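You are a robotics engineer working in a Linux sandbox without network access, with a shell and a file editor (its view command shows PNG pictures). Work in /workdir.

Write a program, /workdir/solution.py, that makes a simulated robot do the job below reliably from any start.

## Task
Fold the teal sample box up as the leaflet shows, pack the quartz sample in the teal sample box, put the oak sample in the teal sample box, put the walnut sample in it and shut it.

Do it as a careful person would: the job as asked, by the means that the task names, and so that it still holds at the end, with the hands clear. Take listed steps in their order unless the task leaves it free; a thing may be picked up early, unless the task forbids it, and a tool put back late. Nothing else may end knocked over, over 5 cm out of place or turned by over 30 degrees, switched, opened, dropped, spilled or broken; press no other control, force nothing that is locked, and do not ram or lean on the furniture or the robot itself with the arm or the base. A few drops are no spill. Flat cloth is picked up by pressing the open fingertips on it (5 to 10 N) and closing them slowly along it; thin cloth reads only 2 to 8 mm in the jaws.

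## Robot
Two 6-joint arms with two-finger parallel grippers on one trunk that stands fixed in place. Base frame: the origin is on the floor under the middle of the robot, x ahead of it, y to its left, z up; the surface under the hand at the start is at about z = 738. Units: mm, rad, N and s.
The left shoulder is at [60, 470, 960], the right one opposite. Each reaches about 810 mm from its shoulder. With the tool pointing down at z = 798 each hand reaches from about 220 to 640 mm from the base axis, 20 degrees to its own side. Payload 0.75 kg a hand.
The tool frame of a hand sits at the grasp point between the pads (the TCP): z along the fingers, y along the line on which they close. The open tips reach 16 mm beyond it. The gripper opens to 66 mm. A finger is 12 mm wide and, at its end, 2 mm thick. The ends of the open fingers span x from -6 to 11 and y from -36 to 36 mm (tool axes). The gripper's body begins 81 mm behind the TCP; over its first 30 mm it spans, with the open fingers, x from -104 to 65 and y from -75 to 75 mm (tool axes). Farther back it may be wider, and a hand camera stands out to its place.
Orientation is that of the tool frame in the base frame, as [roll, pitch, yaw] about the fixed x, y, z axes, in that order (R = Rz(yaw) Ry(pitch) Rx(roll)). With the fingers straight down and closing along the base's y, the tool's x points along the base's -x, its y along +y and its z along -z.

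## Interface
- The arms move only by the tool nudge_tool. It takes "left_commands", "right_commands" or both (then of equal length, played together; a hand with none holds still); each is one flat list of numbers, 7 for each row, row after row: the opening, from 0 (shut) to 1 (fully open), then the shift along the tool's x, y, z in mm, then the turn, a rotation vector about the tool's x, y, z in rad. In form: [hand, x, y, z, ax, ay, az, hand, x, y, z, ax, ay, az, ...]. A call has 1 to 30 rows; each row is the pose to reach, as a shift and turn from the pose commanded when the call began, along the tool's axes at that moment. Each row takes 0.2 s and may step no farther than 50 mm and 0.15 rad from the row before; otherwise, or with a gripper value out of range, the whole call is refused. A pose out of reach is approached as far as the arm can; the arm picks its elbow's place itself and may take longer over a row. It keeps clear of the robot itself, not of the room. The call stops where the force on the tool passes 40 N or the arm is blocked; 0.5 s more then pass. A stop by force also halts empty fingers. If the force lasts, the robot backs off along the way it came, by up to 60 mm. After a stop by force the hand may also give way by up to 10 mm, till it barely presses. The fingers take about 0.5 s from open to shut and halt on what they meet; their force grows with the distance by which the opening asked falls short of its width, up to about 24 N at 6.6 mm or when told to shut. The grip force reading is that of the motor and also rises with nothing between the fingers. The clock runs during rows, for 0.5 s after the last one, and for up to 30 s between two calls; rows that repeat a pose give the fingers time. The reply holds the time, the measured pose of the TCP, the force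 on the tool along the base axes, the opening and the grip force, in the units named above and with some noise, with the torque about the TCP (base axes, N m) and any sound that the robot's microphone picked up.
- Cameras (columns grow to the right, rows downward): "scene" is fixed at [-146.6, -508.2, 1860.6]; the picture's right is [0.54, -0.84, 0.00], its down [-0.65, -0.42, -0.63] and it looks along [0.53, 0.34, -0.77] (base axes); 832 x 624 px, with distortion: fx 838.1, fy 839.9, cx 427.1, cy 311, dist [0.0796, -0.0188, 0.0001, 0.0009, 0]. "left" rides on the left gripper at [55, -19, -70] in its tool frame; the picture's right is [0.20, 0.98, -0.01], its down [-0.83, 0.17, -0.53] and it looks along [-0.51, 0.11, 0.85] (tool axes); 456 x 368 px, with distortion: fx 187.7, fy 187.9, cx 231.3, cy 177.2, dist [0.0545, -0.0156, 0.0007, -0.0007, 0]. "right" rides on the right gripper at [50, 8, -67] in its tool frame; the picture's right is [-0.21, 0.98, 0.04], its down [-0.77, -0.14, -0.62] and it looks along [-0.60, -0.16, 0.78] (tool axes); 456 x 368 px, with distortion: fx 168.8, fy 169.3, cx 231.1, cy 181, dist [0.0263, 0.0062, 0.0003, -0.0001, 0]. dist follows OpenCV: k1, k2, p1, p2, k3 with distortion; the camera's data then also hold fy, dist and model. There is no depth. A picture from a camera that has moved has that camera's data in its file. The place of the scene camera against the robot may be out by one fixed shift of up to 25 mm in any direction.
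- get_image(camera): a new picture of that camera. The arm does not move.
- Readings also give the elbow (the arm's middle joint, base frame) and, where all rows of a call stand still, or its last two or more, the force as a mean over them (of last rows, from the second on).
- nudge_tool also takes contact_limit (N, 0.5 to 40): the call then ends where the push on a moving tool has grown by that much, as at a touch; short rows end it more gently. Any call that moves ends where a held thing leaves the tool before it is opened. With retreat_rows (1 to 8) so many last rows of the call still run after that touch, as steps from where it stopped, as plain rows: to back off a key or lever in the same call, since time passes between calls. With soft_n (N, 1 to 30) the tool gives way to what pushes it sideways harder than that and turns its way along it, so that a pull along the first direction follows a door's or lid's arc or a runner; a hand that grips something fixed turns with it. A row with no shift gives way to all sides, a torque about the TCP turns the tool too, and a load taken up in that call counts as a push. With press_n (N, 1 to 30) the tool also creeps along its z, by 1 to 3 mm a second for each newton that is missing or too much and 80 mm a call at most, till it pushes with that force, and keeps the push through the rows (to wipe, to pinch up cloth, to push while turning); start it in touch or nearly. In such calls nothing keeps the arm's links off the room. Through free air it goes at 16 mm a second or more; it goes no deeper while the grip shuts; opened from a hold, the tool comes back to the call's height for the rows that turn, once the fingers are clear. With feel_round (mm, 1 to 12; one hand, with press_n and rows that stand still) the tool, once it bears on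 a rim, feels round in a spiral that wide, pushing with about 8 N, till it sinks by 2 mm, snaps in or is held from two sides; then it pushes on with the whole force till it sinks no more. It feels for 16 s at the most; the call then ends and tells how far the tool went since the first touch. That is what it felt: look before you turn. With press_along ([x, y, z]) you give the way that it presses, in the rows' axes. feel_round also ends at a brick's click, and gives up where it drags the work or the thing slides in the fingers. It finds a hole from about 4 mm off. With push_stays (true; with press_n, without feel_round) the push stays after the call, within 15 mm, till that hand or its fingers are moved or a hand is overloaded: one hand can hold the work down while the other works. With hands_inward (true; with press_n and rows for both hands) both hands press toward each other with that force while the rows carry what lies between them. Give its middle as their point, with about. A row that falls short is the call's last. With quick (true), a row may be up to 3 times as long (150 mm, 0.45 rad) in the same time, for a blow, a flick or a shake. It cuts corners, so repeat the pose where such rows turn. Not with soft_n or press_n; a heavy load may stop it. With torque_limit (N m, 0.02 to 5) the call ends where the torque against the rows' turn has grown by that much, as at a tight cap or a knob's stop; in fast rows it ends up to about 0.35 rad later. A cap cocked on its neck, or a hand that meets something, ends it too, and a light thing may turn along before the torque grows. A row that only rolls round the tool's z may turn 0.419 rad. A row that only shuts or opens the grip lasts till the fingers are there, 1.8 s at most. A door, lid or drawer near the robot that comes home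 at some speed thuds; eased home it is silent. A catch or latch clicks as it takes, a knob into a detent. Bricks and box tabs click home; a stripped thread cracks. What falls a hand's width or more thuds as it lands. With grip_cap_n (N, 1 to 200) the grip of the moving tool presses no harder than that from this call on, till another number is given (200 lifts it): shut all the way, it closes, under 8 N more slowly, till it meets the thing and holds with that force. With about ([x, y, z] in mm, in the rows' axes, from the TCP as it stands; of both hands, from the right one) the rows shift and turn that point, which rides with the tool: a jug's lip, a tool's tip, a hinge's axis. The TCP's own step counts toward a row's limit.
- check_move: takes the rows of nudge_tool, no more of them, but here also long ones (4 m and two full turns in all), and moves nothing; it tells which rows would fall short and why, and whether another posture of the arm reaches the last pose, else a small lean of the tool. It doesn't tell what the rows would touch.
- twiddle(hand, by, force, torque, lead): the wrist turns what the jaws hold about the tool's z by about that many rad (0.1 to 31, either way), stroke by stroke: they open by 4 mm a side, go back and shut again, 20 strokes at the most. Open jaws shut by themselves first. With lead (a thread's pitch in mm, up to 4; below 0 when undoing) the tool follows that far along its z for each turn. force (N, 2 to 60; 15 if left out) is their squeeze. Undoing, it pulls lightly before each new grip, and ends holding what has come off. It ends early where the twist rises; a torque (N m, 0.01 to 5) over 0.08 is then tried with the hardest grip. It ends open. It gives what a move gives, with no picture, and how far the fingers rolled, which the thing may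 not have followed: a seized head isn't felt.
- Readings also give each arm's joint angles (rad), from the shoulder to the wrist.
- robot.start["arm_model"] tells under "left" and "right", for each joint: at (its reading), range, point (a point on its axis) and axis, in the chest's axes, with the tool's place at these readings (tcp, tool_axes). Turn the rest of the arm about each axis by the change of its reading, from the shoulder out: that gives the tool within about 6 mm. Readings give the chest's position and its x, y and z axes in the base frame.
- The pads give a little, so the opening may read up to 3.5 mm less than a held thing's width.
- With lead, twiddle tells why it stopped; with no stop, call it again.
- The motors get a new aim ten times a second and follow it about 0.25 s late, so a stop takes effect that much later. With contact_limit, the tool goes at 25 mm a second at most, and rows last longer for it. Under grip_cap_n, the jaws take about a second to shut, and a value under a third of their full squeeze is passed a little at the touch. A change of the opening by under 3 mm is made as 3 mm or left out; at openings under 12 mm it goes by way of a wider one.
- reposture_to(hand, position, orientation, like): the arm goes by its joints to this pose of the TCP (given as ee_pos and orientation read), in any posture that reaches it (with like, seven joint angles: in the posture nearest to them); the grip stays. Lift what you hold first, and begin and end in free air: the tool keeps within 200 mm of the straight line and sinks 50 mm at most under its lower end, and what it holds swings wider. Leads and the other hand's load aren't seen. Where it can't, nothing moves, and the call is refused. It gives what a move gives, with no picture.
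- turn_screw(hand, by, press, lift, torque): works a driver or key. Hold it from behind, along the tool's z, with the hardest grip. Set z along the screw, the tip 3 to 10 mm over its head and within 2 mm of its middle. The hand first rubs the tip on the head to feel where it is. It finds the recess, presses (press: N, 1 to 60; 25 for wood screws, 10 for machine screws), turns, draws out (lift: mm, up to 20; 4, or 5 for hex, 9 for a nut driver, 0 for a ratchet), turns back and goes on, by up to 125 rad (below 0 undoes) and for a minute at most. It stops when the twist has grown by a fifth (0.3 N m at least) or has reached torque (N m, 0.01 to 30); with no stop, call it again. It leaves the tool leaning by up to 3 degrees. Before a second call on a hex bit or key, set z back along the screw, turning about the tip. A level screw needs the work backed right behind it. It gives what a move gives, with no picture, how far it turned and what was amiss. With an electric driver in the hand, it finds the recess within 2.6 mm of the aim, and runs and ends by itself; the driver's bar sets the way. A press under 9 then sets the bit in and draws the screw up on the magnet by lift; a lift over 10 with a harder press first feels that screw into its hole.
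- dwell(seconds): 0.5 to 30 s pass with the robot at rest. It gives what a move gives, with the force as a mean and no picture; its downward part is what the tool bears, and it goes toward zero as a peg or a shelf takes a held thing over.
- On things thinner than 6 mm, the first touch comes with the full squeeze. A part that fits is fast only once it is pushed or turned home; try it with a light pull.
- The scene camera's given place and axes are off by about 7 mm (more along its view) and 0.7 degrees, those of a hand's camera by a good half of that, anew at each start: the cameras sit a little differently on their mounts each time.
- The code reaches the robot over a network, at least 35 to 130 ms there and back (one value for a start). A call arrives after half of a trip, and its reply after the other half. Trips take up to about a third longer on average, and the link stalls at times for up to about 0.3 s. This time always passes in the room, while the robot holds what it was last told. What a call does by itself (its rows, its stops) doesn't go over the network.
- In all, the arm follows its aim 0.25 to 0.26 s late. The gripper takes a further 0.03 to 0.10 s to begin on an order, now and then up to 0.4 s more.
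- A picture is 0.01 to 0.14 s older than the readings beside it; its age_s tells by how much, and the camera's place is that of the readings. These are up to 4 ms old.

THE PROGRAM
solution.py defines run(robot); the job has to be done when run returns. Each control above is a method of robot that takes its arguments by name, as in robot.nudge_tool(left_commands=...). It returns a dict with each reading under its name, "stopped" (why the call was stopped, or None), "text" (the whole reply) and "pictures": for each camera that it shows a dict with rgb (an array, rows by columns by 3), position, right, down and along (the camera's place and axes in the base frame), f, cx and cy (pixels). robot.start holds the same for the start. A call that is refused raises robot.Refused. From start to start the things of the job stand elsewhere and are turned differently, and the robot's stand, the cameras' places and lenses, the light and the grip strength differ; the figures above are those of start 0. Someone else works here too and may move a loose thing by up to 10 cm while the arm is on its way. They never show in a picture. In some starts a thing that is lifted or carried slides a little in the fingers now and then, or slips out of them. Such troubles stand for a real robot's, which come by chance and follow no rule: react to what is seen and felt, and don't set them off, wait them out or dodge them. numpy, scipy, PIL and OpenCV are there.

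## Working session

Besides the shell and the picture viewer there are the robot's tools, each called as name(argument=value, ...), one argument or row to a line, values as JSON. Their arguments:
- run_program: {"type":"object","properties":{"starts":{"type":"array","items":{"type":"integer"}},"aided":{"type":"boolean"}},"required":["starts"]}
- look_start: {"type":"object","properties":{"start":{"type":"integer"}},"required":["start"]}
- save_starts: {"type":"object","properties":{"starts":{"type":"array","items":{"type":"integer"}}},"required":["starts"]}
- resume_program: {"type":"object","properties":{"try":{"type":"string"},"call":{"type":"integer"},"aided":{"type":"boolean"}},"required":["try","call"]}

Start 0 reads:
t: 0.0
left_ee_pos: [348.9, 47.7, 1010.7]
left_orientation: [3.127, -0.007, 3.136]
left_ft_force: [0.2, 0.2, 0.2]
left_wrist_torque: [0.02, 0.02, 0.01]
left_gripper_width: 66.1
left_grip_force: 0.1
left_joint angles: [0.97, 0.592, 0.0, 0.864, 0.0, 1.702, 0.965]
left_elbow: [182.0, 291.0, 1176.0]
right_ee_pos: [378.5, -293.0, 1067.8]
right_orientation: [-3.136, -0.014, -3.14]
right_ft_force: [0.4, 1.4, -0.6]
right_wrist_torque: [-0.06, 0.04, 0.01]
right_gripper_width: 66.1
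right_grip_force: 0.1
right_joint angles: [0.506, 0.026, 0.0, 1.513, 0.003, 1.616, 0.503]
right_elbow: [119.1, -437.2, 1258.2]
chest position: [-0.0, 0.0, 960.0]
chest axes: [[1.0, -0.0005, 0.0], [0.0005, 1.0, 0.0], [0.0, 0.0, 1.0]]
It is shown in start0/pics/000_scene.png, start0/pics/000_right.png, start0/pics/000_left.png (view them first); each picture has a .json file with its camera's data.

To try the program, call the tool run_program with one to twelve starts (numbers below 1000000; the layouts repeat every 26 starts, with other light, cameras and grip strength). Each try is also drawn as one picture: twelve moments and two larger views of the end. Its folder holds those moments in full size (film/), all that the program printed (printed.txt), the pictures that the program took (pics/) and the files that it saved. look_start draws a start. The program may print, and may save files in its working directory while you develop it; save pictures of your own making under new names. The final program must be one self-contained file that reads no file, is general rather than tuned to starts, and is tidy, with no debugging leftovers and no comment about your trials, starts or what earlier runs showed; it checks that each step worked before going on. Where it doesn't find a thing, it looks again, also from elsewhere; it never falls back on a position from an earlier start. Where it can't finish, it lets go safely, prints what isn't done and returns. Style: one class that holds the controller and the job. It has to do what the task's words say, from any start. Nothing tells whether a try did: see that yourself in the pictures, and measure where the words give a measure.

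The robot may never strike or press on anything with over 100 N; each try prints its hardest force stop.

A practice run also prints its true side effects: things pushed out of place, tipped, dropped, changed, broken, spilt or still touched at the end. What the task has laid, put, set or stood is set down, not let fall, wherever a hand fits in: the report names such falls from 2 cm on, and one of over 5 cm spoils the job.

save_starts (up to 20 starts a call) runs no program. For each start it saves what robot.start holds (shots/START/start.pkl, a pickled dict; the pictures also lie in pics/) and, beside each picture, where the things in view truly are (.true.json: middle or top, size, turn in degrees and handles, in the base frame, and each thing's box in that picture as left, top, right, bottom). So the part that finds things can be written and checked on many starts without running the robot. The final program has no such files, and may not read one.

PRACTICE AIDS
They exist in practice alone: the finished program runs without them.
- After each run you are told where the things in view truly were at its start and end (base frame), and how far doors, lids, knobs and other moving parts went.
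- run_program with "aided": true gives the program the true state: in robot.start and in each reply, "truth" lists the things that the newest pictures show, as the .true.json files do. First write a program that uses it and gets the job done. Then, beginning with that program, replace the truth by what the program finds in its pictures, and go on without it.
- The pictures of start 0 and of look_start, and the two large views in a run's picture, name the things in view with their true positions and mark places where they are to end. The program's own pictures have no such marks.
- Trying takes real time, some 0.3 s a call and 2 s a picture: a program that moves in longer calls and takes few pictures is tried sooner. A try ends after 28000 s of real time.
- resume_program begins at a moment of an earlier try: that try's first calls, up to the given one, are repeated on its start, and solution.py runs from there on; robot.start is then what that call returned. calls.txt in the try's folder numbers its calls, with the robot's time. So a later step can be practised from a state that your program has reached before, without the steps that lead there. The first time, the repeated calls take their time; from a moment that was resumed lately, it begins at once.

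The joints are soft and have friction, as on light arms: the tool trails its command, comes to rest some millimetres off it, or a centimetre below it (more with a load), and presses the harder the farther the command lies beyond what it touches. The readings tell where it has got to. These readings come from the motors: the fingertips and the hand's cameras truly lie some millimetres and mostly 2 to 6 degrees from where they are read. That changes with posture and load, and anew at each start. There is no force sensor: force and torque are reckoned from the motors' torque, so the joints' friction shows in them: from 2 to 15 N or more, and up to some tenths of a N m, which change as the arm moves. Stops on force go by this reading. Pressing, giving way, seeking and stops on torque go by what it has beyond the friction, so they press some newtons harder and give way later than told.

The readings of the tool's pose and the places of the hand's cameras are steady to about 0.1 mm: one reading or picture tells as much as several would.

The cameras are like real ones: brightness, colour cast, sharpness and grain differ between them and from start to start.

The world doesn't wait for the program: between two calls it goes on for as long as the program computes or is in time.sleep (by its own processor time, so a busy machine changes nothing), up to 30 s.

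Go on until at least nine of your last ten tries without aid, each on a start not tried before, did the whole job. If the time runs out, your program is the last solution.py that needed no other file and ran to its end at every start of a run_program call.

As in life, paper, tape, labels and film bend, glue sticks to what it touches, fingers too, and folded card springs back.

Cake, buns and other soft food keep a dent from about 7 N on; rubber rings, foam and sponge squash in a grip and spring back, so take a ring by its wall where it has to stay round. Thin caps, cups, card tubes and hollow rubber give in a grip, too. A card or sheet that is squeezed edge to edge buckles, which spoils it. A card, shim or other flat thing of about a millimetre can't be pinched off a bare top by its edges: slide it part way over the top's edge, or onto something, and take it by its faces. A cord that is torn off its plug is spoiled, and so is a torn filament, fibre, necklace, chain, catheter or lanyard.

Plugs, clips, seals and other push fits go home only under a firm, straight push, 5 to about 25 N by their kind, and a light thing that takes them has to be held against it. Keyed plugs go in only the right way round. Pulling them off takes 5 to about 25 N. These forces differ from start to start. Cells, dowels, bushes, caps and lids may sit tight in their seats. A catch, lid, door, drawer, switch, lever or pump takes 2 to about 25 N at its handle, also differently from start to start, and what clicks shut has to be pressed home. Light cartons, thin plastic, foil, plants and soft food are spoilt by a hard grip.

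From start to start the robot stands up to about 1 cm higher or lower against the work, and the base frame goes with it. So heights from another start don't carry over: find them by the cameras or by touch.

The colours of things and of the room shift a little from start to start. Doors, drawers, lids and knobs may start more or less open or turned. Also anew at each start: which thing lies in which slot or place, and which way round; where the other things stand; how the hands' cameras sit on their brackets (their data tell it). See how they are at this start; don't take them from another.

```bash
cd /workdir; ls -laR . | head -50; cat start0/pics/*.json; nproc; free -g; python3 -c "import cv2, scipy, numpy; print(cv2.__version__, scipy.__version__, numpy.__version__)"
```

```text
.:
total 16
drwxr-xr-x  4 agent agent 4096 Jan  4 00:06 .
drwxr-xr-x 22 root  root  4096 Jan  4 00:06 ..
drwxr-xr-x  2 agent agent 4096 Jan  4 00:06 pics
drwxr-xr-x  3 agent agent 4096 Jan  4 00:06 start0

./pics:
total 8
drwxr-xr-x 2 agent agent 4096 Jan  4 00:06 .
drwxr-xr-x 4 agent agent 4096 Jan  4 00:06 ..

./start0:
total 12
drwxr-xr-x 3 agent agent 4096 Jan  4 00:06 .
drwxr-xr-x 4 agent agent 4096 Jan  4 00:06 ..
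drwxr-xr-x 2 agent agent 4096 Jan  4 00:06 pics

./start0/pics:
total 1132
drwxr-xr-x 2 agent agent   4096 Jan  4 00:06 .
drwxr-xr-x 3 agent agent   4096 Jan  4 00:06 ..
-rw-r--r-- 1 agent agent    273 Jan  1  1970 000_left.json
-rw-r--r-- 1 agent agent 237889 Jan  1  1970 000_left.png
-rw-r--r-- 1 agent agent    277 Jan  1  1970 000_right.json
-rw-r--r-- 1 agent agent 201193 Jan  1  1970 000_right.png
-rw-r--r-- 1 agent agent    275 Jan  1  1970 000_scene.json
-rw-r--r-- 1 agent agent 688898 Jan  1  1970 000_scene.png
{"position": [294.6, 28.6, 1081.5], "right": [-0.1961, 0.9804, 0.0203], "down": [0.8376, 0.1568, 0.5232], "along": [0.5097, 0.1196, -0.852], "f": 187.7, "cx": 231.3, "cy": 177.2, "fy": 187.9, "dist": [0.0545, -0.0156, 0.0007, -0.0007, 0], "model": "radial", "age_s": 0.077}{"position": [329.4, -284.1, 1134.3], "right": [0.2054, 0.9772, -0.0528], "down": [0.7811, -0.1312, 0.6105], "along": [0.5897, -0.1667, -0.7902], "f": 168.8, "cx": 231.1, "cy": 181.0, "fy": 169.3, "dist": [0.0263, 0.0062, 0.0003, -0.0001, 0], "model": "radial", "age_s": 0.078}{"position": [-146.6, -508.2, 1860.6], "right": [0.5377, -0.8431, 0.0], "down": [-0.653, -0.4164, -0.6326], "along": [0.5334, 0.3402, -0.7745], "f": 838.1, "cx": 427.1, "cy": 311.0, "fy": 839.9, "dist": [0.0796, -0.0188, 0.0001, 0.0009, 0], "model": "radial", "age_s": 0.091}2
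               total        used        free      shared  buff/cache   available
Mem:               3           0           3           0           0           3
Swap:              0           0           0
4.12.0 1.16.1 2.3.5
```

View /workdir/start0/pics/000_scene.png

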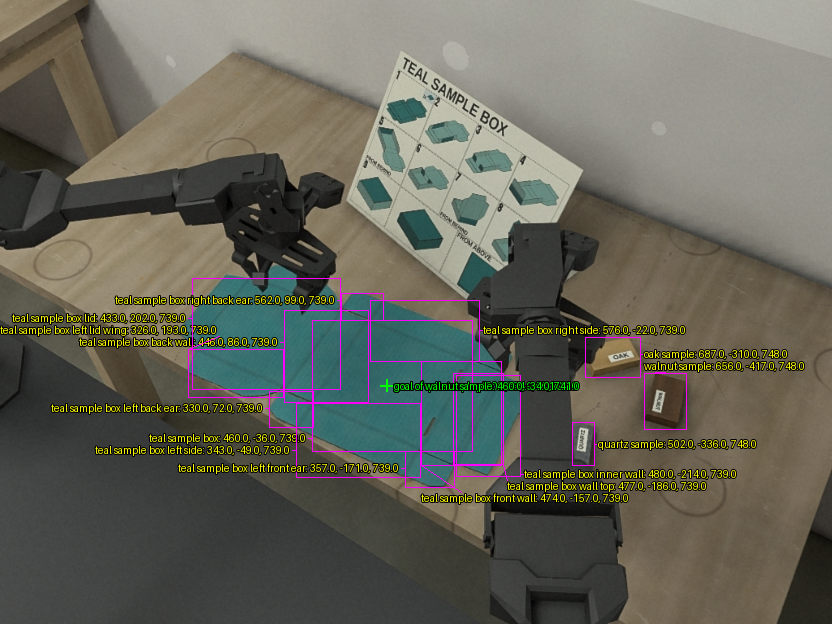

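View /workdir/start0/pics/000_right.png

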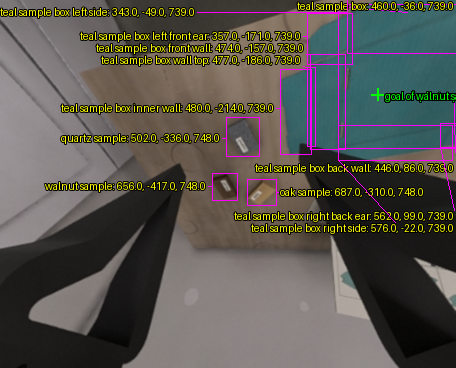

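View /workdir/start0/pics/000_left.png

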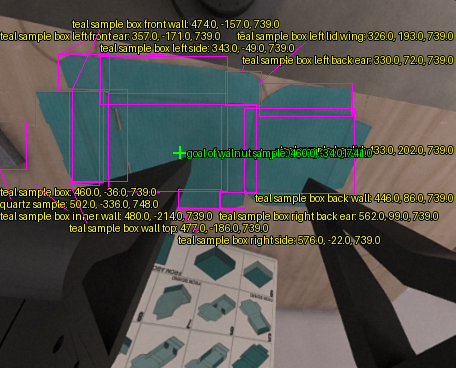

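save_starts(
  starts=[0,1,2,3,4,5,6,7,8,9,10,11,12],
)

```text
shots/0: start.pkl, pics/000_scene.true.json, pics/000_right.true.json, pics/000_left.true.json
shots/1: start.pkl, pics/000_scene.true.json, pics/000_right.true.json, pics/000_left.true.json
shots/2: start.pkl, pics/000_scene.true.json, pics/000_right.true.json, pics/000_left.true.json
shots/3: start.pkl, pics/000_scene.true.json, pics/000_right.true.json, pics/000_left.true.json
shots/4: start.pkl, pics/000_scene.true.json, pics/000_right.true.json, pics/000_left.true.json
shots/5: start.pkl, pics/000_scene.true.json, pics/000_right.true.json, pics/000_left.true.json
shots/6: start.pkl, pics/000_scene.true.json, pics/000_right.true.json, pics/000_left.true.json
shots/7: start.pkl, pics/000_scene.true.json, pics/000_right.true.json, pics/000_left.true.json
shots/8: start.pkl, pics/000_scene.true.json, pics/000_right.true.json, pics/000_left.true.json
shots/9: start.pkl, pics/000_scene.true.json, pics/000_right.true.json, pics/000_left.true.json
shots/10: start.pkl, pics/000_scene.true.json, pics/000_right.true.json, pics/000_left.true.json
shots/11: start.pkl, pics/000_scene.true.json, pics/000_right.true.json, pics/000_left.true.json
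shots/12: start.pkl, pics/000_scene.true.json, pics/000_right.true.json, pics/000_left.true.json
```

save_starts(
  starts=[13,14,15,16,17,18,19,20,21,22,23,24,25],
)

```text
shots/13: start.pkl, pics/000_scene.true.json, pics/000_right.true.json, pics/000_left.true.json
shots/14: start.pkl, pics/000_scene.true.json, pics/000_right.true.json, pics/000_left.true.json
shots/15: start.pkl, pics/000_scene.true.json, pics/000_right.true.json, pics/000_left.true.json
shots/16: start.pkl, pics/000_scene.true.json, pics/000_right.true.json, pics/000_left.true.json
shots/17: start.pkl, pics/000_scene.true.json, pics/000_right.true.json, pics/000_left.true.json
shots/18: start.pkl, pics/000_scene.true.json, pics/000_right.true.json, pics/000_left.true.json
shots/19: start.pkl, pics/000_scene.true.json, pics/000_right.true.json, pics/000_left.true.json
shots/20: start.pkl, pics/000_scene.true.json, pics/000_right.true.json, pics/000_left.true.json
shots/21: start.pkl, pics/000_scene.true.json, pics/000_right.true.json, pics/000_left.true.json
shots/22: start.pkl, pics/000_scene.true.json, pics/000_right.true.json, pics/000_left.true.json
shots/23: start.pkl, pics/000_scene.true.json, pics/000_right.true.json, pics/000_left.true.json
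shots/24: start.pkl, pics/000_scene.true.json, pics/000_right.true.json, pics/000_left.true.json
shots/25: start.pkl, pics/000_scene.true.json, pics/000_right.true.json, pics/000_left.true.json
```

```bash
cd /workdir; ls -R shots/0; cat shots/0/pics/000_scene.true.json; echo; python3 -c "
import pickle
d=pickle.load(open('shots/0/start.pkl','rb'))
for k,v in d.items():
    if k=='pictures':
        for c,p in v.items(): print(c,{a:(b if a!='rgb' else b.shape) for a,b in p.items()})
    else: print(k,repr(v))
"
```

```text
shots/0:
pics
start.pkl

shots/0/pics:
000_left.json
000_left.png
000_left.true.json
000_right.json
000_right.png
000_right.true.json
000_scene.json
000_scene.png
000_scene.true.json
{"time_s": 0.0, "things": [{"name": "teal sample box", "centre": [460.0, -36.0, 739.0], "size": [183.0, 193.0, 3.0], "yaw": 7.0, "tilt": 0, "foot_top_z": [738.0, 741.0], "box": [312, 320, 472, 451]}, {"name": "quartz sample", "centre": [502.0, -336.0, 748.0], "size": [80.0, 48.0, 20.0], "yaw": 19.0, "tilt": 0, "foot_top_z": [738.0, 758.0], "box": [572, 422, 594, 465]}, {"name": "teal sample box inside", "top": [460.0, -34.0, 741.0], "size": [156.0, 156.0], "yaw": 7.0}, {"name": "oak sample", "centre": [687.0, -310.0, 748.0], "size": [80.0, 48.0, 20.0], "yaw": -41.0, "tilt": 0, "foot_top_z": [738.0, 758.0], "box": [585, 337, 640, 377]}, {"name": "walnut sample", "centre": [656.0, -417.0, 748.0], "size": [80.0, 48.0, 20.0], "yaw": -167.0, "tilt": 0, "foot_top_z": [738.0, 758.0], "box": [644, 373, 686, 429]}, {"name": "teal sample box left back ear", "centre": [330.0, 72.0, 739.0], "handles": [[337.0, 95.0, 739.0]], "moves": "turns", "axis": [0.99, 0.11, 0.0], "pivot": [332.0, 44.0, 739.0], "now": 0.0, "shut_open": [90.0, 0.0], "box": [269, 391, 313, 427]}, {"name": "teal sample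 box back wall", "centre": [446.0, 86.0, 739.0], "moves": "turns", "axis": [0.99, 0.11, 0.0], "pivot": [449.0, 60.0, 739.0], "now": -0.0, "shut_open": [90.0, 0.0], "box": [284, 310, 368, 402]}, {"name": "teal sample box left side", "centre": [343.0, -49.0, 739.0], "moves": "turns", "axis": [-0.11, 0.99, 0.0], "pivot": [369.0, -46.0, 739.0], "now": 0.0, "shut_open": [90.0, 0.0], "box": [296, 403, 420, 477]}, {"name": "teal sample box left lid wing", "centre": [326.0, 193.0, 739.0], "handles": [[310.0, 203.0, 739.0]], "moves": "turns", "axis": [-0.11, 0.99, 0.0], "pivot": [346.0, 192.0, 739.0], "now": 0.0, "shut_open": [90.0, 0.0], "box": [188, 349, 283, 397]}, {"name": "teal sample box lid", "centre": [433.0, 202.0, 739.0], "moves": "turns", "axis": [0.99, 0.11, 0.0], "pivot": [443.0, 111.0, 739.0], "now": 0.0, "shut_open": [90.0, 0.0], "box": [192, 278, 340, 389]}, {"name": "teal sample box right back ear", "centre": [562.0, 99.0, 739.0], "handles": [[555.0, 120.0, 739.0]], "moves": "turns", "axis": [0.99, 0.11, 0.0], "pivot": [566.0, 70.0, 739.0], "now": 0.0, "shut_open": [90.0, 0.0], "box": [341, 293, 383, 320]}, {"name": "teal sample box inner wall", "centre": [480.0, -214.0, 739.0], "handles": [[482.0, -231.0, 739.0]], "moves": "turns", "axis": [-0.99, -0.11, 0.0], "pivot": [477.0, -189.0, 739.0], "now": 0.0, "shut_open": [90.0, 0.0], "box": [456, 375, 520, 476]}, {"name": "teal sample box left front ear", "centre": [357.0, -171.0, 739.0], "handles": [[370.0, -192.0, 739.0]], "moves": "turns", "axis": [-0.99, -0.11, 0.0], "pivot": [353.0, -142.0, 739.0], "now": -0.0, "shut_open": [90.0, 0.0], "box": [405, 451, 454, 487]}, {"name": "teal sample box wall top", "centre": [477.0, -186.0, 739.0], "moves": "turns", "axis": [-0.99, -0.11, 0.0], "pivot": [476.0, -182.0, 739.0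], "now": -0.0, "shut_open": [90.0, 0.0], "box": [453, 373, 503, 464]}, {"name": "teal sample box right side", "centre": [576.0, -22.0, 739.0], "moves": "turns", "axis": [0.11, -0.99, 0.0], "pivot": [551.0, -25.0, 739.0], "now": 0.0, "shut_open": [90.0, 0.0], "box": [370, 300, 479, 361]}, {"name": "teal sample box front wall", "centre": [474.0, -157.0, 739.0], "moves": "turns", "axis": [-0.99, -0.11, 0.0], "pivot": [471.0, -132.0, 739.0], "now": -0.0, "shut_open": [90.0, 0.0], "box": [421, 361, 501, 465]}]}
stopped None
text 't: 0.0\nleft_ee_pos: [348.9, 47.7, 1010.7]\nleft_orientation: [3.127, -0.007, 3.136]\nleft_ft_force: [0.2, 0.2, 0.2]\nleft_wrist_torque: [0.02, 0.02, 0.01]\nleft_gripper_width: 66.1\nleft_grip_force: 0.1\nleft_joint angles: [0.97, 0.592, 0.0, 0.864, 0.0, 1.702, 0.965]\nleft_elbow: [182.0, 291.0, 1176.0]\nright_ee_pos: [378.5, -293.0, 1067.8]\nright_orientation: [-3.136, -0.014, -3.14]\nright_ft_force: [0.4, 1.4, -0.6]\nright_wrist_torque: [-0.06, 0.04, 0.01]\nright_gripper_width: 66.1\nright_grip_force: 0.1\nright_joint angles: [0.506, 0.026, 0.0, 1.513, 0.003, 1.616, 0.503]\nright_elbow: [119.1, -437.2, 1258.2]\nchest position: [-0.0, 0.0, 960.0]\nchest axes: [[1.0, -0.0005, 0.0], [0.0005, 1.0, 0.0], [0.0, 0.0, 1.0]]'
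t 0.0
left_ee_pos [348.9, 47.7, 1010.7]
left_orientation [3.127, -0.007, 3.136]
left_ft_force [0.2, 0.2, 0.2]
left_wrist_torque [0.02, 0.02, 0.01]
left_gripper_width 66.1
left_grip_force 0.1
left_joint angles [0.97, 0.592, 0.0, 0.864, 0.0, 1.702, 0.965]
left_elbow [182.0, 291.0, 1176.0]
right_ee_pos [378.5, -293.0, 1067.8]
right_orientation [-3.136, -0.014, -3.14]
right_ft_force [0.4, 1.4, -0.6]
right_wrist_torque [-0.06, 0.04, 0.01]
right_gripper_width 66.1
right_grip_force 0.1
right_joint angles [0.506, 0.026, 0.0, 1.513, 0.003, 1.616, 0.503]
right_elbow [119.1, -437.2, 1258.2]
chest position [-0.0, 0.0, 960.0]
chest axes [[1.0, -0.0005, 0.0], [0.0005, 1.0, 0.0], [0.0, 0.0, 1.0]]
scene {'position': array([-146.6, -508.2, 1860.6]), 'right': array([ 0.5377, -0.8431,  0.    ]), 'down': array([-0.653 , -0.4164, -0.6326]), 'along': array([ 0.5334,  0.3402, -0.7745]), 'f': 838.1, 'cx': 427.1, 'cy': 311.0, 'fy': 839.9, 'dist': array([ 0.0796, -0.0188,  0.0001,  0.0009,  0.    ]), 'model': 'radial', 'age_s': 0.091, 'rgb': (624, 832, 3)}
right {'position': array([ 329.4, -284.1, 1134.3]), 'right': array([ 0.2054,  0.9772, -0.0528]), 'down': array([ 0.7811, -0.1312,  0.6105]), 'along': array([ 0.5897, -0.1667, -0.7902]), 'f': 168.8, 'cx': 231.1, 'cy': 181.0, 'fy': 169.3, 'dist': array([ 0.0263,  0.0062,  0.0003, -0.0001,  0.    ]), 'model': 'radial', 'age_s': 0.078, 'rgb': (368, 456, 3)}
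left {'position': array([ 294.6,   28.6, 1081.5]), 'right': array([-0.1961,  0.9804,  0.0203]), 'down': array([0.8376, 0.1568, 0.5232]), 'along': array([ 0.5097,  0.1196, -0.852 ]), 'f': 187.7, 'cx': 231.3, 'cy': 177.2, 'fy': 187.9, 'dist': array([ 0.0545, -0.0156,  0.0007, -0.0007,  0.    ]), 'model': 'radial', 'age_s': 0.077, 'rgb': (368, 456, 3)}
arm_model {'left': {'at': [0.9711, 0.59149, 0.0, 0.86446, -0.00087, 1.70187, 0.96464], 'range': [[-3.05433, 3.05433], [-1.81514, 1.22173], [0.0, 0.0], [0.03491, 3.10669], [-3.05433, 3.05433], [-1.8326, 2.19911], [-3.05433, 3.05433]], 'point': [[60.0, 470.0, -48.0], [60.0, 470.0, 0.0], [60.0, 470.0, 0.0], [182.3, 291.1, 215.8], [294.5, 127.1, 238.7], [350.5, 45.1, 250.2], [349.7, 46.5, 145.5]], 'axis': [[0.0, 0.0, -1.0], [0.8255, 0.5644, 0.0], [0.0, 0.0, 0.0], [0.8255, 0.5644, 0.0], [-0.5607, 0.82, -0.1146], [0.8254, 0.5645, 0.0009], [0.0084, -0.0138, 0.9999]], 'slides': [False, False, False, False, False, False, False], 'tcp': [348.9, 47.9, 50.5], 'tool_axes': [[-1.0, 0.0054, 0.0077], [0.0055, 0.9999, 0.0138], [-0.0076, 0.0138, -0.9999]]}, 'right': {'at': [0.50632, 0.02653, 0.0, 1.51355, 0.00279, 1.616, 0.50335], 'range': [[-3.05433, 3.05433], [-1.81514, 1.22173], [0.0, 0.0], [0.03491, 3.10669], [-3.05433, 3.05433], [-1.8326, 2.19911], [-3.05433, 3.05433]], 'point': [[60.0, -470.0, -48.1], [60.0, -470.0, 0.0], [60.0, -470.0, 0.0], [119.0, -437.3, 298.3], [293.9, -340.3, 304.4], [381.3, -291.8, 307.5], [379.8, -292.3, 202.7]], 'axis': [[0.0, 0.0, 1.0], [-0.485, 0.8745, 0.0], [0.0, 0.0, 0.0], [-0.485, 0.8745, 0.0], [0.8741, 0.4847, 0.0306], [-0.485, 0.8745, 0.0028], [-0.0142, -0.0046, -0.9999]], 'slides': [False, False, False, False, False, False, False], 'tcp': [378.5, -292.8, 107.8], 'tool_axes': [[-0.9999, -0.0023, 0.0134],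 [-0.0024, 1.0, -0.0046], [-0.0134, -0.0046, -0.9999]]}}
```

```bash
cd /workdir; python3 -c "
import json,pickle
for s in range(26):
    th={}
    for c in ['scene','left','right']:
        for t in json.load(open(f'shots/{s}/pics/000_{c}.true.json'))['things']: th[t['name']]=t
    b=th['teal sample box']
    d=pickle.load(open(f'shots/{s}/start.pkl','rb'))
    print(s,b['centre'],b['size'],b['yaw'],[(n.split()[0],t['centre'],t['yaw'],t['size']) for n,t in th.items() if not n.startswith('teal')], d['left_ee_pos'],d['right_ee_pos'],d['pictures']['scene']['position'])
names=set()
for s in range(26):
    for c in ['scene','left','right']:
        for t in json.load(open(f'shots/{s}/pics/000_{c}.true.json'))['things']: names.add(t['name'])
print(names)
"
python3 -c "
import cv2,numpy as np
for k in range(3):
    ims=[cv2.resize(cv2.imread(f'/workdir/shots/{s%26}/pics/000_scene.png'),(624,468),interpolation=cv2.INTER_AREA) for s in range(k*9,k*9+9)]
    cv2.imwrite(f'/workdir/pics/m{k}.png',np.vstack([np.hstack(ims[i*3:i*3+3]) for i in range(3)]))
"
```

```text
0 [460.0, -36.0, 739.0] [183.0, 193.0, 3.0] 7.0 [('quartz', [502.0, -336.0, 748.0], 19.0, [80.0, 48.0, 20.0]), ('oak', [687.0, -310.0, 748.0], -41.0, [80.0, 48.0, 20.0]), ('walnut', [656.0, -417.0, 748.0], -167.0, [80.0, 48.0, 20.0])] [348.9, 47.7, 1010.7] [378.5, -293.0, 1067.8] [-146.6 -508.2 1860.6]
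1 [433.0, 4.0, 744.0] [183.0, 193.0, 3.0] 10.0 [('quartz', [353.0, -285.0, 752.0], 177.0, [80.0, 48.0, 20.0]), ('oak', [490.0, -388.0, 752.0], 115.0, [80.0, 48.0, 20.0]), ('walnut', [369.0, -420.0, 752.0], -111.0, [80.0, 48.0, 20.0])] [350.8, 30.2, 1016.5] [414.4, -429.9, 1040.3] [-465.   840.5 2035.1]
2 [435.0, -33.0, 742.0] [183.0, 193.0, 3.0] 48.0 [('quartz', [605.0, -239.0, 751.0], 38.0, [80.0, 48.0, 20.0]), ('oak', [492.0, -299.0, 751.0], 63.0, [80.0, 48.0, 20.0]), ('walnut', [658.0, -313.0, 751.0], -18.0, [80.0, 48.0, 20.0])] [350.9, 30.7, 1033.3] [432.6, -364.7, 1015.0] [ 118.3 -733.4 1849.9]
3 [519.0, -188.0, 743.0] [183.0, 193.0, 3.0] -6.0 [('quartz', [475.0, -613.0, 751.0], -165.0, [80.0, 48.0, 20.0]), ('oak', [483.0, -448.0, 751.0], -161.0, [80.0, 48.0, 20.0]), ('walnut', [234.0, -670.0, 751.0], 19.0, [80.0, 48.0, 20.0])] [282.4, -52.5, 944.8] [279.1, -437.1, 1036.8] [ 223.9  774.2 1723.3]
4 [482.0, 263.0, 736.0] [183.0, 193.0, 3.0] 14.0 [('quartz', [331.0, -45.0, 744.0], 11.0, [80.0, 48.0, 20.0]), ('oak', [589.0, -24.0, 744.0], 77.0, [80.0, 48.0, 20.0]), ('walnut', [511.0, -15.0, 744.0], 63.0, [80.0, 48.0, 20.0])] [402.9, 297.2, 970.3] [349.3, -44.3, 997.8] [  80.9  846.  1541.8]
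5 [494.0, 5.0, 745.0] [183.0, 193.0, 3.0] -6.0 [('quartz', [489.0, -242.0, 754.0], 178.0, [80.0, 48.0, 20.0]), ('oak', [513.0, -360.0, 754.0], -118.0, [80.0, 48.0, 20.0]), ('walnut', [320.0, -214.0, 754.0], 23.0, [80.0, 48.0, 20.0])] [284.2, 46.2, 1057.7] [416.7, -348.3, 971.8] [ 148.5  697.3 1466.8]
6 [369.0, 203.0, 738.0] [183.0, 193.0, 3.0] -6.0 [('quartz', [591.0, -80.0, 746.0], 109.0, [80.0, 48.0, 20.0]), ('oak', [416.0, -92.0, 746.0], -110.0, [80.0, 48.0, 20.0]), ('walnut', [296.0, -22.0, 746.0], -2.0, [80.0, 48.0, 20.0])] [369.7, 192.8, 985.0] [345.1, -71.1, 1018.4] [ 247.5  822.6 1492.6]
7 [410.0, 69.0, 735.0] [183.0, 193.0, 3.0] -1.0 [('quartz', [298.0, -182.0, 743.0], 141.0, [80.0, 48.0, 20.0]), ('oak', [412.0, -208.0, 743.0], 66.0, [80.0, 48.0, 20.0]), ('walnut', [506.0, -194.0, 743.0], 38.0, [80.0, 48.0, 20.0])] [347.9, 52.5, 1015.8] [355.9, -262.3, 1039.9] [ -25.9 -430.3 1455.8]
8 [415.0, 82.0, 732.0] [183.0, 193.0, 3.0] 21.0 [('quartz', [358.0, -282.0, 740.0], 48.0, [80.0, 48.0, 20.0]), ('oak', [549.0, -238.0, 740.0], 152.0, [80.0, 48.0, 20.0]), ('walnut', [670.0, -224.0, 740.0], -33.0, [80.0, 48.0, 20.0])] [403.6, 101.9, 963.6] [360.1, -208.7, 1001.9] [  96.7 -794.1 1747.9]
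9 [357.0, 150.0, 734.0] [183.0, 193.0, 3.0] -9.0 [('quartz', [579.0, -69.0, 742.0], -98.0, [80.0, 48.0, 20.0]), ('oak', [455.0, -96.0, 742.0], 64.0, [80.0, 48.0, 20.0]), ('walnut', [298.0, -151.0, 742.0], -96.0, [80.0, 48.0, 20.0])] [327.4, 130.4, 1030.5] [324.0, -139.1, 999.5] [ -83.6 1101.5 1590.8]
10 [355.0, 171.0, 735.0] [183.0, 193.0, 3.0] -8.0 [('quartz', [505.0, -158.0, 744.0], -180.0, [80.0, 48.0, 20.0]), ('oak', [399.0, -270.0, 744.0], 115.0, [80.0, 48.0, 20.0]), ('walnut', [355.0, -81.0, 744.0], -114.0, [80.0, 48.0, 20.0])] [371.1, 191.1, 969.7] [329.1, -125.5, 997.6] [-318.6 -730.5 2146.4]
11 [417.0, -75.0, 739.0] [183.0, 193.0, 3.0] 7.0 [('quartz', [493.0, -327.0, 748.0], 35.0, [80.0, 48.0, 20.0]), ('oak', [401.0, -486.0, 748.0], -1.0, [80.0, 48.0, 20.0]), ('walnut', [338.0, -379.0, 748.0], 46.0, [80.0, 48.0, 20.0])] [285.4, -29.5, 941.0] [284.9, -387.0, 995.0] [ 159.3 -845.4 1328.7]
12 [490.0, 8.0, 748.0] [183.0, 193.0, 3.0] 21.0 [('quartz', [359.0, -254.0, 756.0], -157.0, [80.0, 48.0, 20.0]), ('oak', [351.0, -396.0, 756.0], 79.0, [80.0, 48.0, 20.0]), ('walnut', [507.0, -323.0, 756.0], -31.0, [80.0, 48.0, 20.0])] [286.4, -8.3, 949.4] [333.5, -345.7, 1073.7] [ 453.7  695.3 1422.7]
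13 [505.0, 19.0, 741.0] [183.0, 193.0, 3.0] 14.0 [('quartz', [489.0, -251.0, 750.0], -15.0, [80.0, 48.0, 20.0]), ('oak', [608.0, -325.0, 750.0], -158.0, [80.0, 48.0, 20.0]), ('walnut', [516.0, -404.0, 750.0], -69.0, [80.0, 48.0, 20.0])] [344.5, 72.9, 979.8] [366.8, -339.4, 1021.8] [ 206.6  633.2 1413.6]
14 [483.0, 48.0, 744.0] [183.0, 193.0, 3.0] 4.0 [('quartz', [368.0, -377.0, 753.0], 3.0, [80.0, 48.0, 20.0]), ('oak', [543.0, -375.0, 753.0], -169.0, [80.0, 48.0, 20.0]), ('walnut', [451.0, -249.0, 753.0], 21.0, [80.0, 48.0, 20.0])] [283.3, 52.8, 1070.2] [383.8, -328.9, 994.0] [-713.8  801.2 1871.9]
15 [390.0, 80.0, 751.0] [183.0, 193.0, 3.0] 13.0 [('quartz', [610.0, -264.0, 759.0], -92.0, [80.0, 48.0, 20.0]), ('oak', [498.0, -247.0, 759.0], 55.0, [80.0, 48.0, 20.0]), ('walnut', [402.0, -392.0, 759.0], 34.0, [80.0, 48.0, 20.0])] [284.7, 39.2, 1038.0] [334.1, -250.0, 1009.8] [-157.3 -562.8 1897.3]
16 [502.0, -64.0, 743.0] [183.0, 193.0, 3.0] 7.0 [('quartz', [539.0, -488.0, 751.0], 2.0, [80.0, 48.0, 20.0]), ('oak', [594.0, -328.0, 751.0], -125.0, [80.0, 48.0, 20.0]), ('walnut', [464.0, -345.0, 751.0], 20.0, [80.0, 48.0, 20.0])] [287.8, -3.1, 1003.0] [378.6, -409.9, 1071.5] [ -45.5 -788.8 1825.6]
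17 [470.0, 83.0, 736.0] [183.0, 193.0, 3.0] 10.0 [('quartz', [472.0, -200.0, 744.0], 56.0, [80.0, 48.0, 20.0]), ('oak', [359.0, -159.0, 744.0], 30.0, [80.0, 48.0, 20.0]), ('walnut', [662.0, -185.0, 744.0], 166.0, [80.0, 48.0, 20.0])] [279.1, 73.9, 1063.0] [391.7, -208.6, 997.3] [ 291.   573.3 1572.5]
18 [385.0, 243.0, 734.0] [183.0, 193.0, 3.0] 8.0 [('quartz', [294.0, -35.0, 742.0], -51.0, [80.0, 48.0, 20.0]), ('oak', [416.0, -1.0, 742.0], -76.0, [80.0, 48.0, 20.0]), ('walnut', [487.0, -112.0, 742.0], -1.0, [80.0, 48.0, 20.0])] [352.9, 222.9, 1056.8] [350.6, -37.3, 1009.6] [ 129.1  944.1 1334.1]
19 [288.0, -67.0, 750.0] [183.0, 193.0, 3.0] 15.0 [('quartz', [581.0, -213.0, 759.0], -159.0, [80.0, 48.0, 20.0]), ('oak', [245.0, -330.0, 759.0], 161.0, [80.0, 48.0, 20.0]), ('walnut', [474.0, -443.0, 759.0], 27.0, [80.0, 48.0, 20.0])] [352.2, -1.4, 951.6] [320.1, -425.1, 1056.5] [  34.2  -86.1 1739.7]
20 [333.0, 156.0, 736.0] [183.0, 193.0, 3.0] 16.0 [('quartz', [247.0, -259.0, 744.0], -82.0, [80.0, 48.0, 20.0]), ('oak', [504.0, -229.0, 744.0], 59.0, [80.0, 48.0, 20.0]), ('walnut', [451.0, -125.0, 744.0], -106.0, [80.0, 48.0, 20.0])] [325.5, 136.5, 1007.3] [319.2, -150.0, 1027.7] [ 167.6   62.4 1835.2]
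21 [386.0, 209.0, 738.0] [183.0, 193.0, 3.0] -1.0 [('quartz', [457.0, -66.0, 747.0], 20.0, [80.0, 48.0, 20.0]), ('oak', [288.0, -40.0, 747.0], -174.0, [80.0, 48.0, 20.0]), ('walnut', [358.0, -208.0, 747.0], -151.0, [80.0, 48.0, 20.0])] [425.3, 282.8, 1015.6] [278.5, -72.4, 1046.1] [-250.8  812.8 1818.1]
22 [416.0, 58.0, 740.0] [183.0, 193.0, 3.0] -4.0 [('quartz', [339.0, -228.0, 749.0], -141.0, [80.0, 48.0, 20.0]), ('oak', [338.0, -345.0, 749.0], 101.0, [80.0, 48.0, 20.0]), ('walnut', [443.0, -193.0, 749.0], 168.0, [80.0, 48.0, 20.0])] [344.3, 75.1, 1026.2] [364.4, -264.5, 1051.4] [-245.  -868.7 2179. ]
23 [488.0, 191.0, 737.0] [183.0, 193.0, 3.0] 11.0 [('quartz', [618.0, -176.0, 746.0], 86.0, [80.0, 48.0, 20.0]), ('oak', [592.0, -64.0, 746.0], -170.0, [80.0, 48.0, 20.0]), ('walnut', [443.0, -203.0, 746.0], -151.0, [80.0, 48.0, 20.0])] [400.5, 207.9, 981.9] [318.3, -152.3, 1029.7] [ 392.1 -584.1 1402.9]
24 [436.0, 84.0, 744.0] [183.0, 193.0, 3.0] 32.0 [('quartz', [502.0, -195.0, 753.0], -118.0, [80.0, 48.0, 20.0]), ('oak', [346.0, -200.0, 753.0], -31.0, [80.0, 48.0, 20.0]), ('walnut', [564.0, -283.0, 753.0], 114.0, [80.0, 48.0, 20.0])] [332.9, 116.8, 1045.0] [393.7, -303.2, 1052.6] [ 132.1  721.2 1386.6]
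25 [440.0, 156.0, 735.0] [183.0, 193.0, 3.0] -18.0 [('quartz', [384.0, -132.0, 744.0], 164.0, [80.0, 48.0, 20.0]), ('oak', [527.0, -258.0, 744.0], 161.0, [80.0, 48.0, 20.0]), ('walnut', [363.0, -217.0, 744.0], -45.0, [80.0, 48.0, 20.0])] [276.6, 82.2, 1050.3] [374.1, -183.5, 1016.2] [ 248.3  846.5 1938.6]
{'walnut sample', 'teal sample box right lid wing', 'quartz sample', 'teal sample box right front ear', 'teal sample box', 'teal sample box left front ear', 'teal sample box wall top', 'teal sample box front wall', 'teal sample box left side', 'teal sample box lid', 'teal sample box left back ear', 'teal sample box back wall', 'teal sample box left lid wing', 'teal sample box inside', 'teal sample box lid flap', 'teal sample box inner wall', 'teal sample box right back ear', 'oak sample', 'teal sample box right side'}
```

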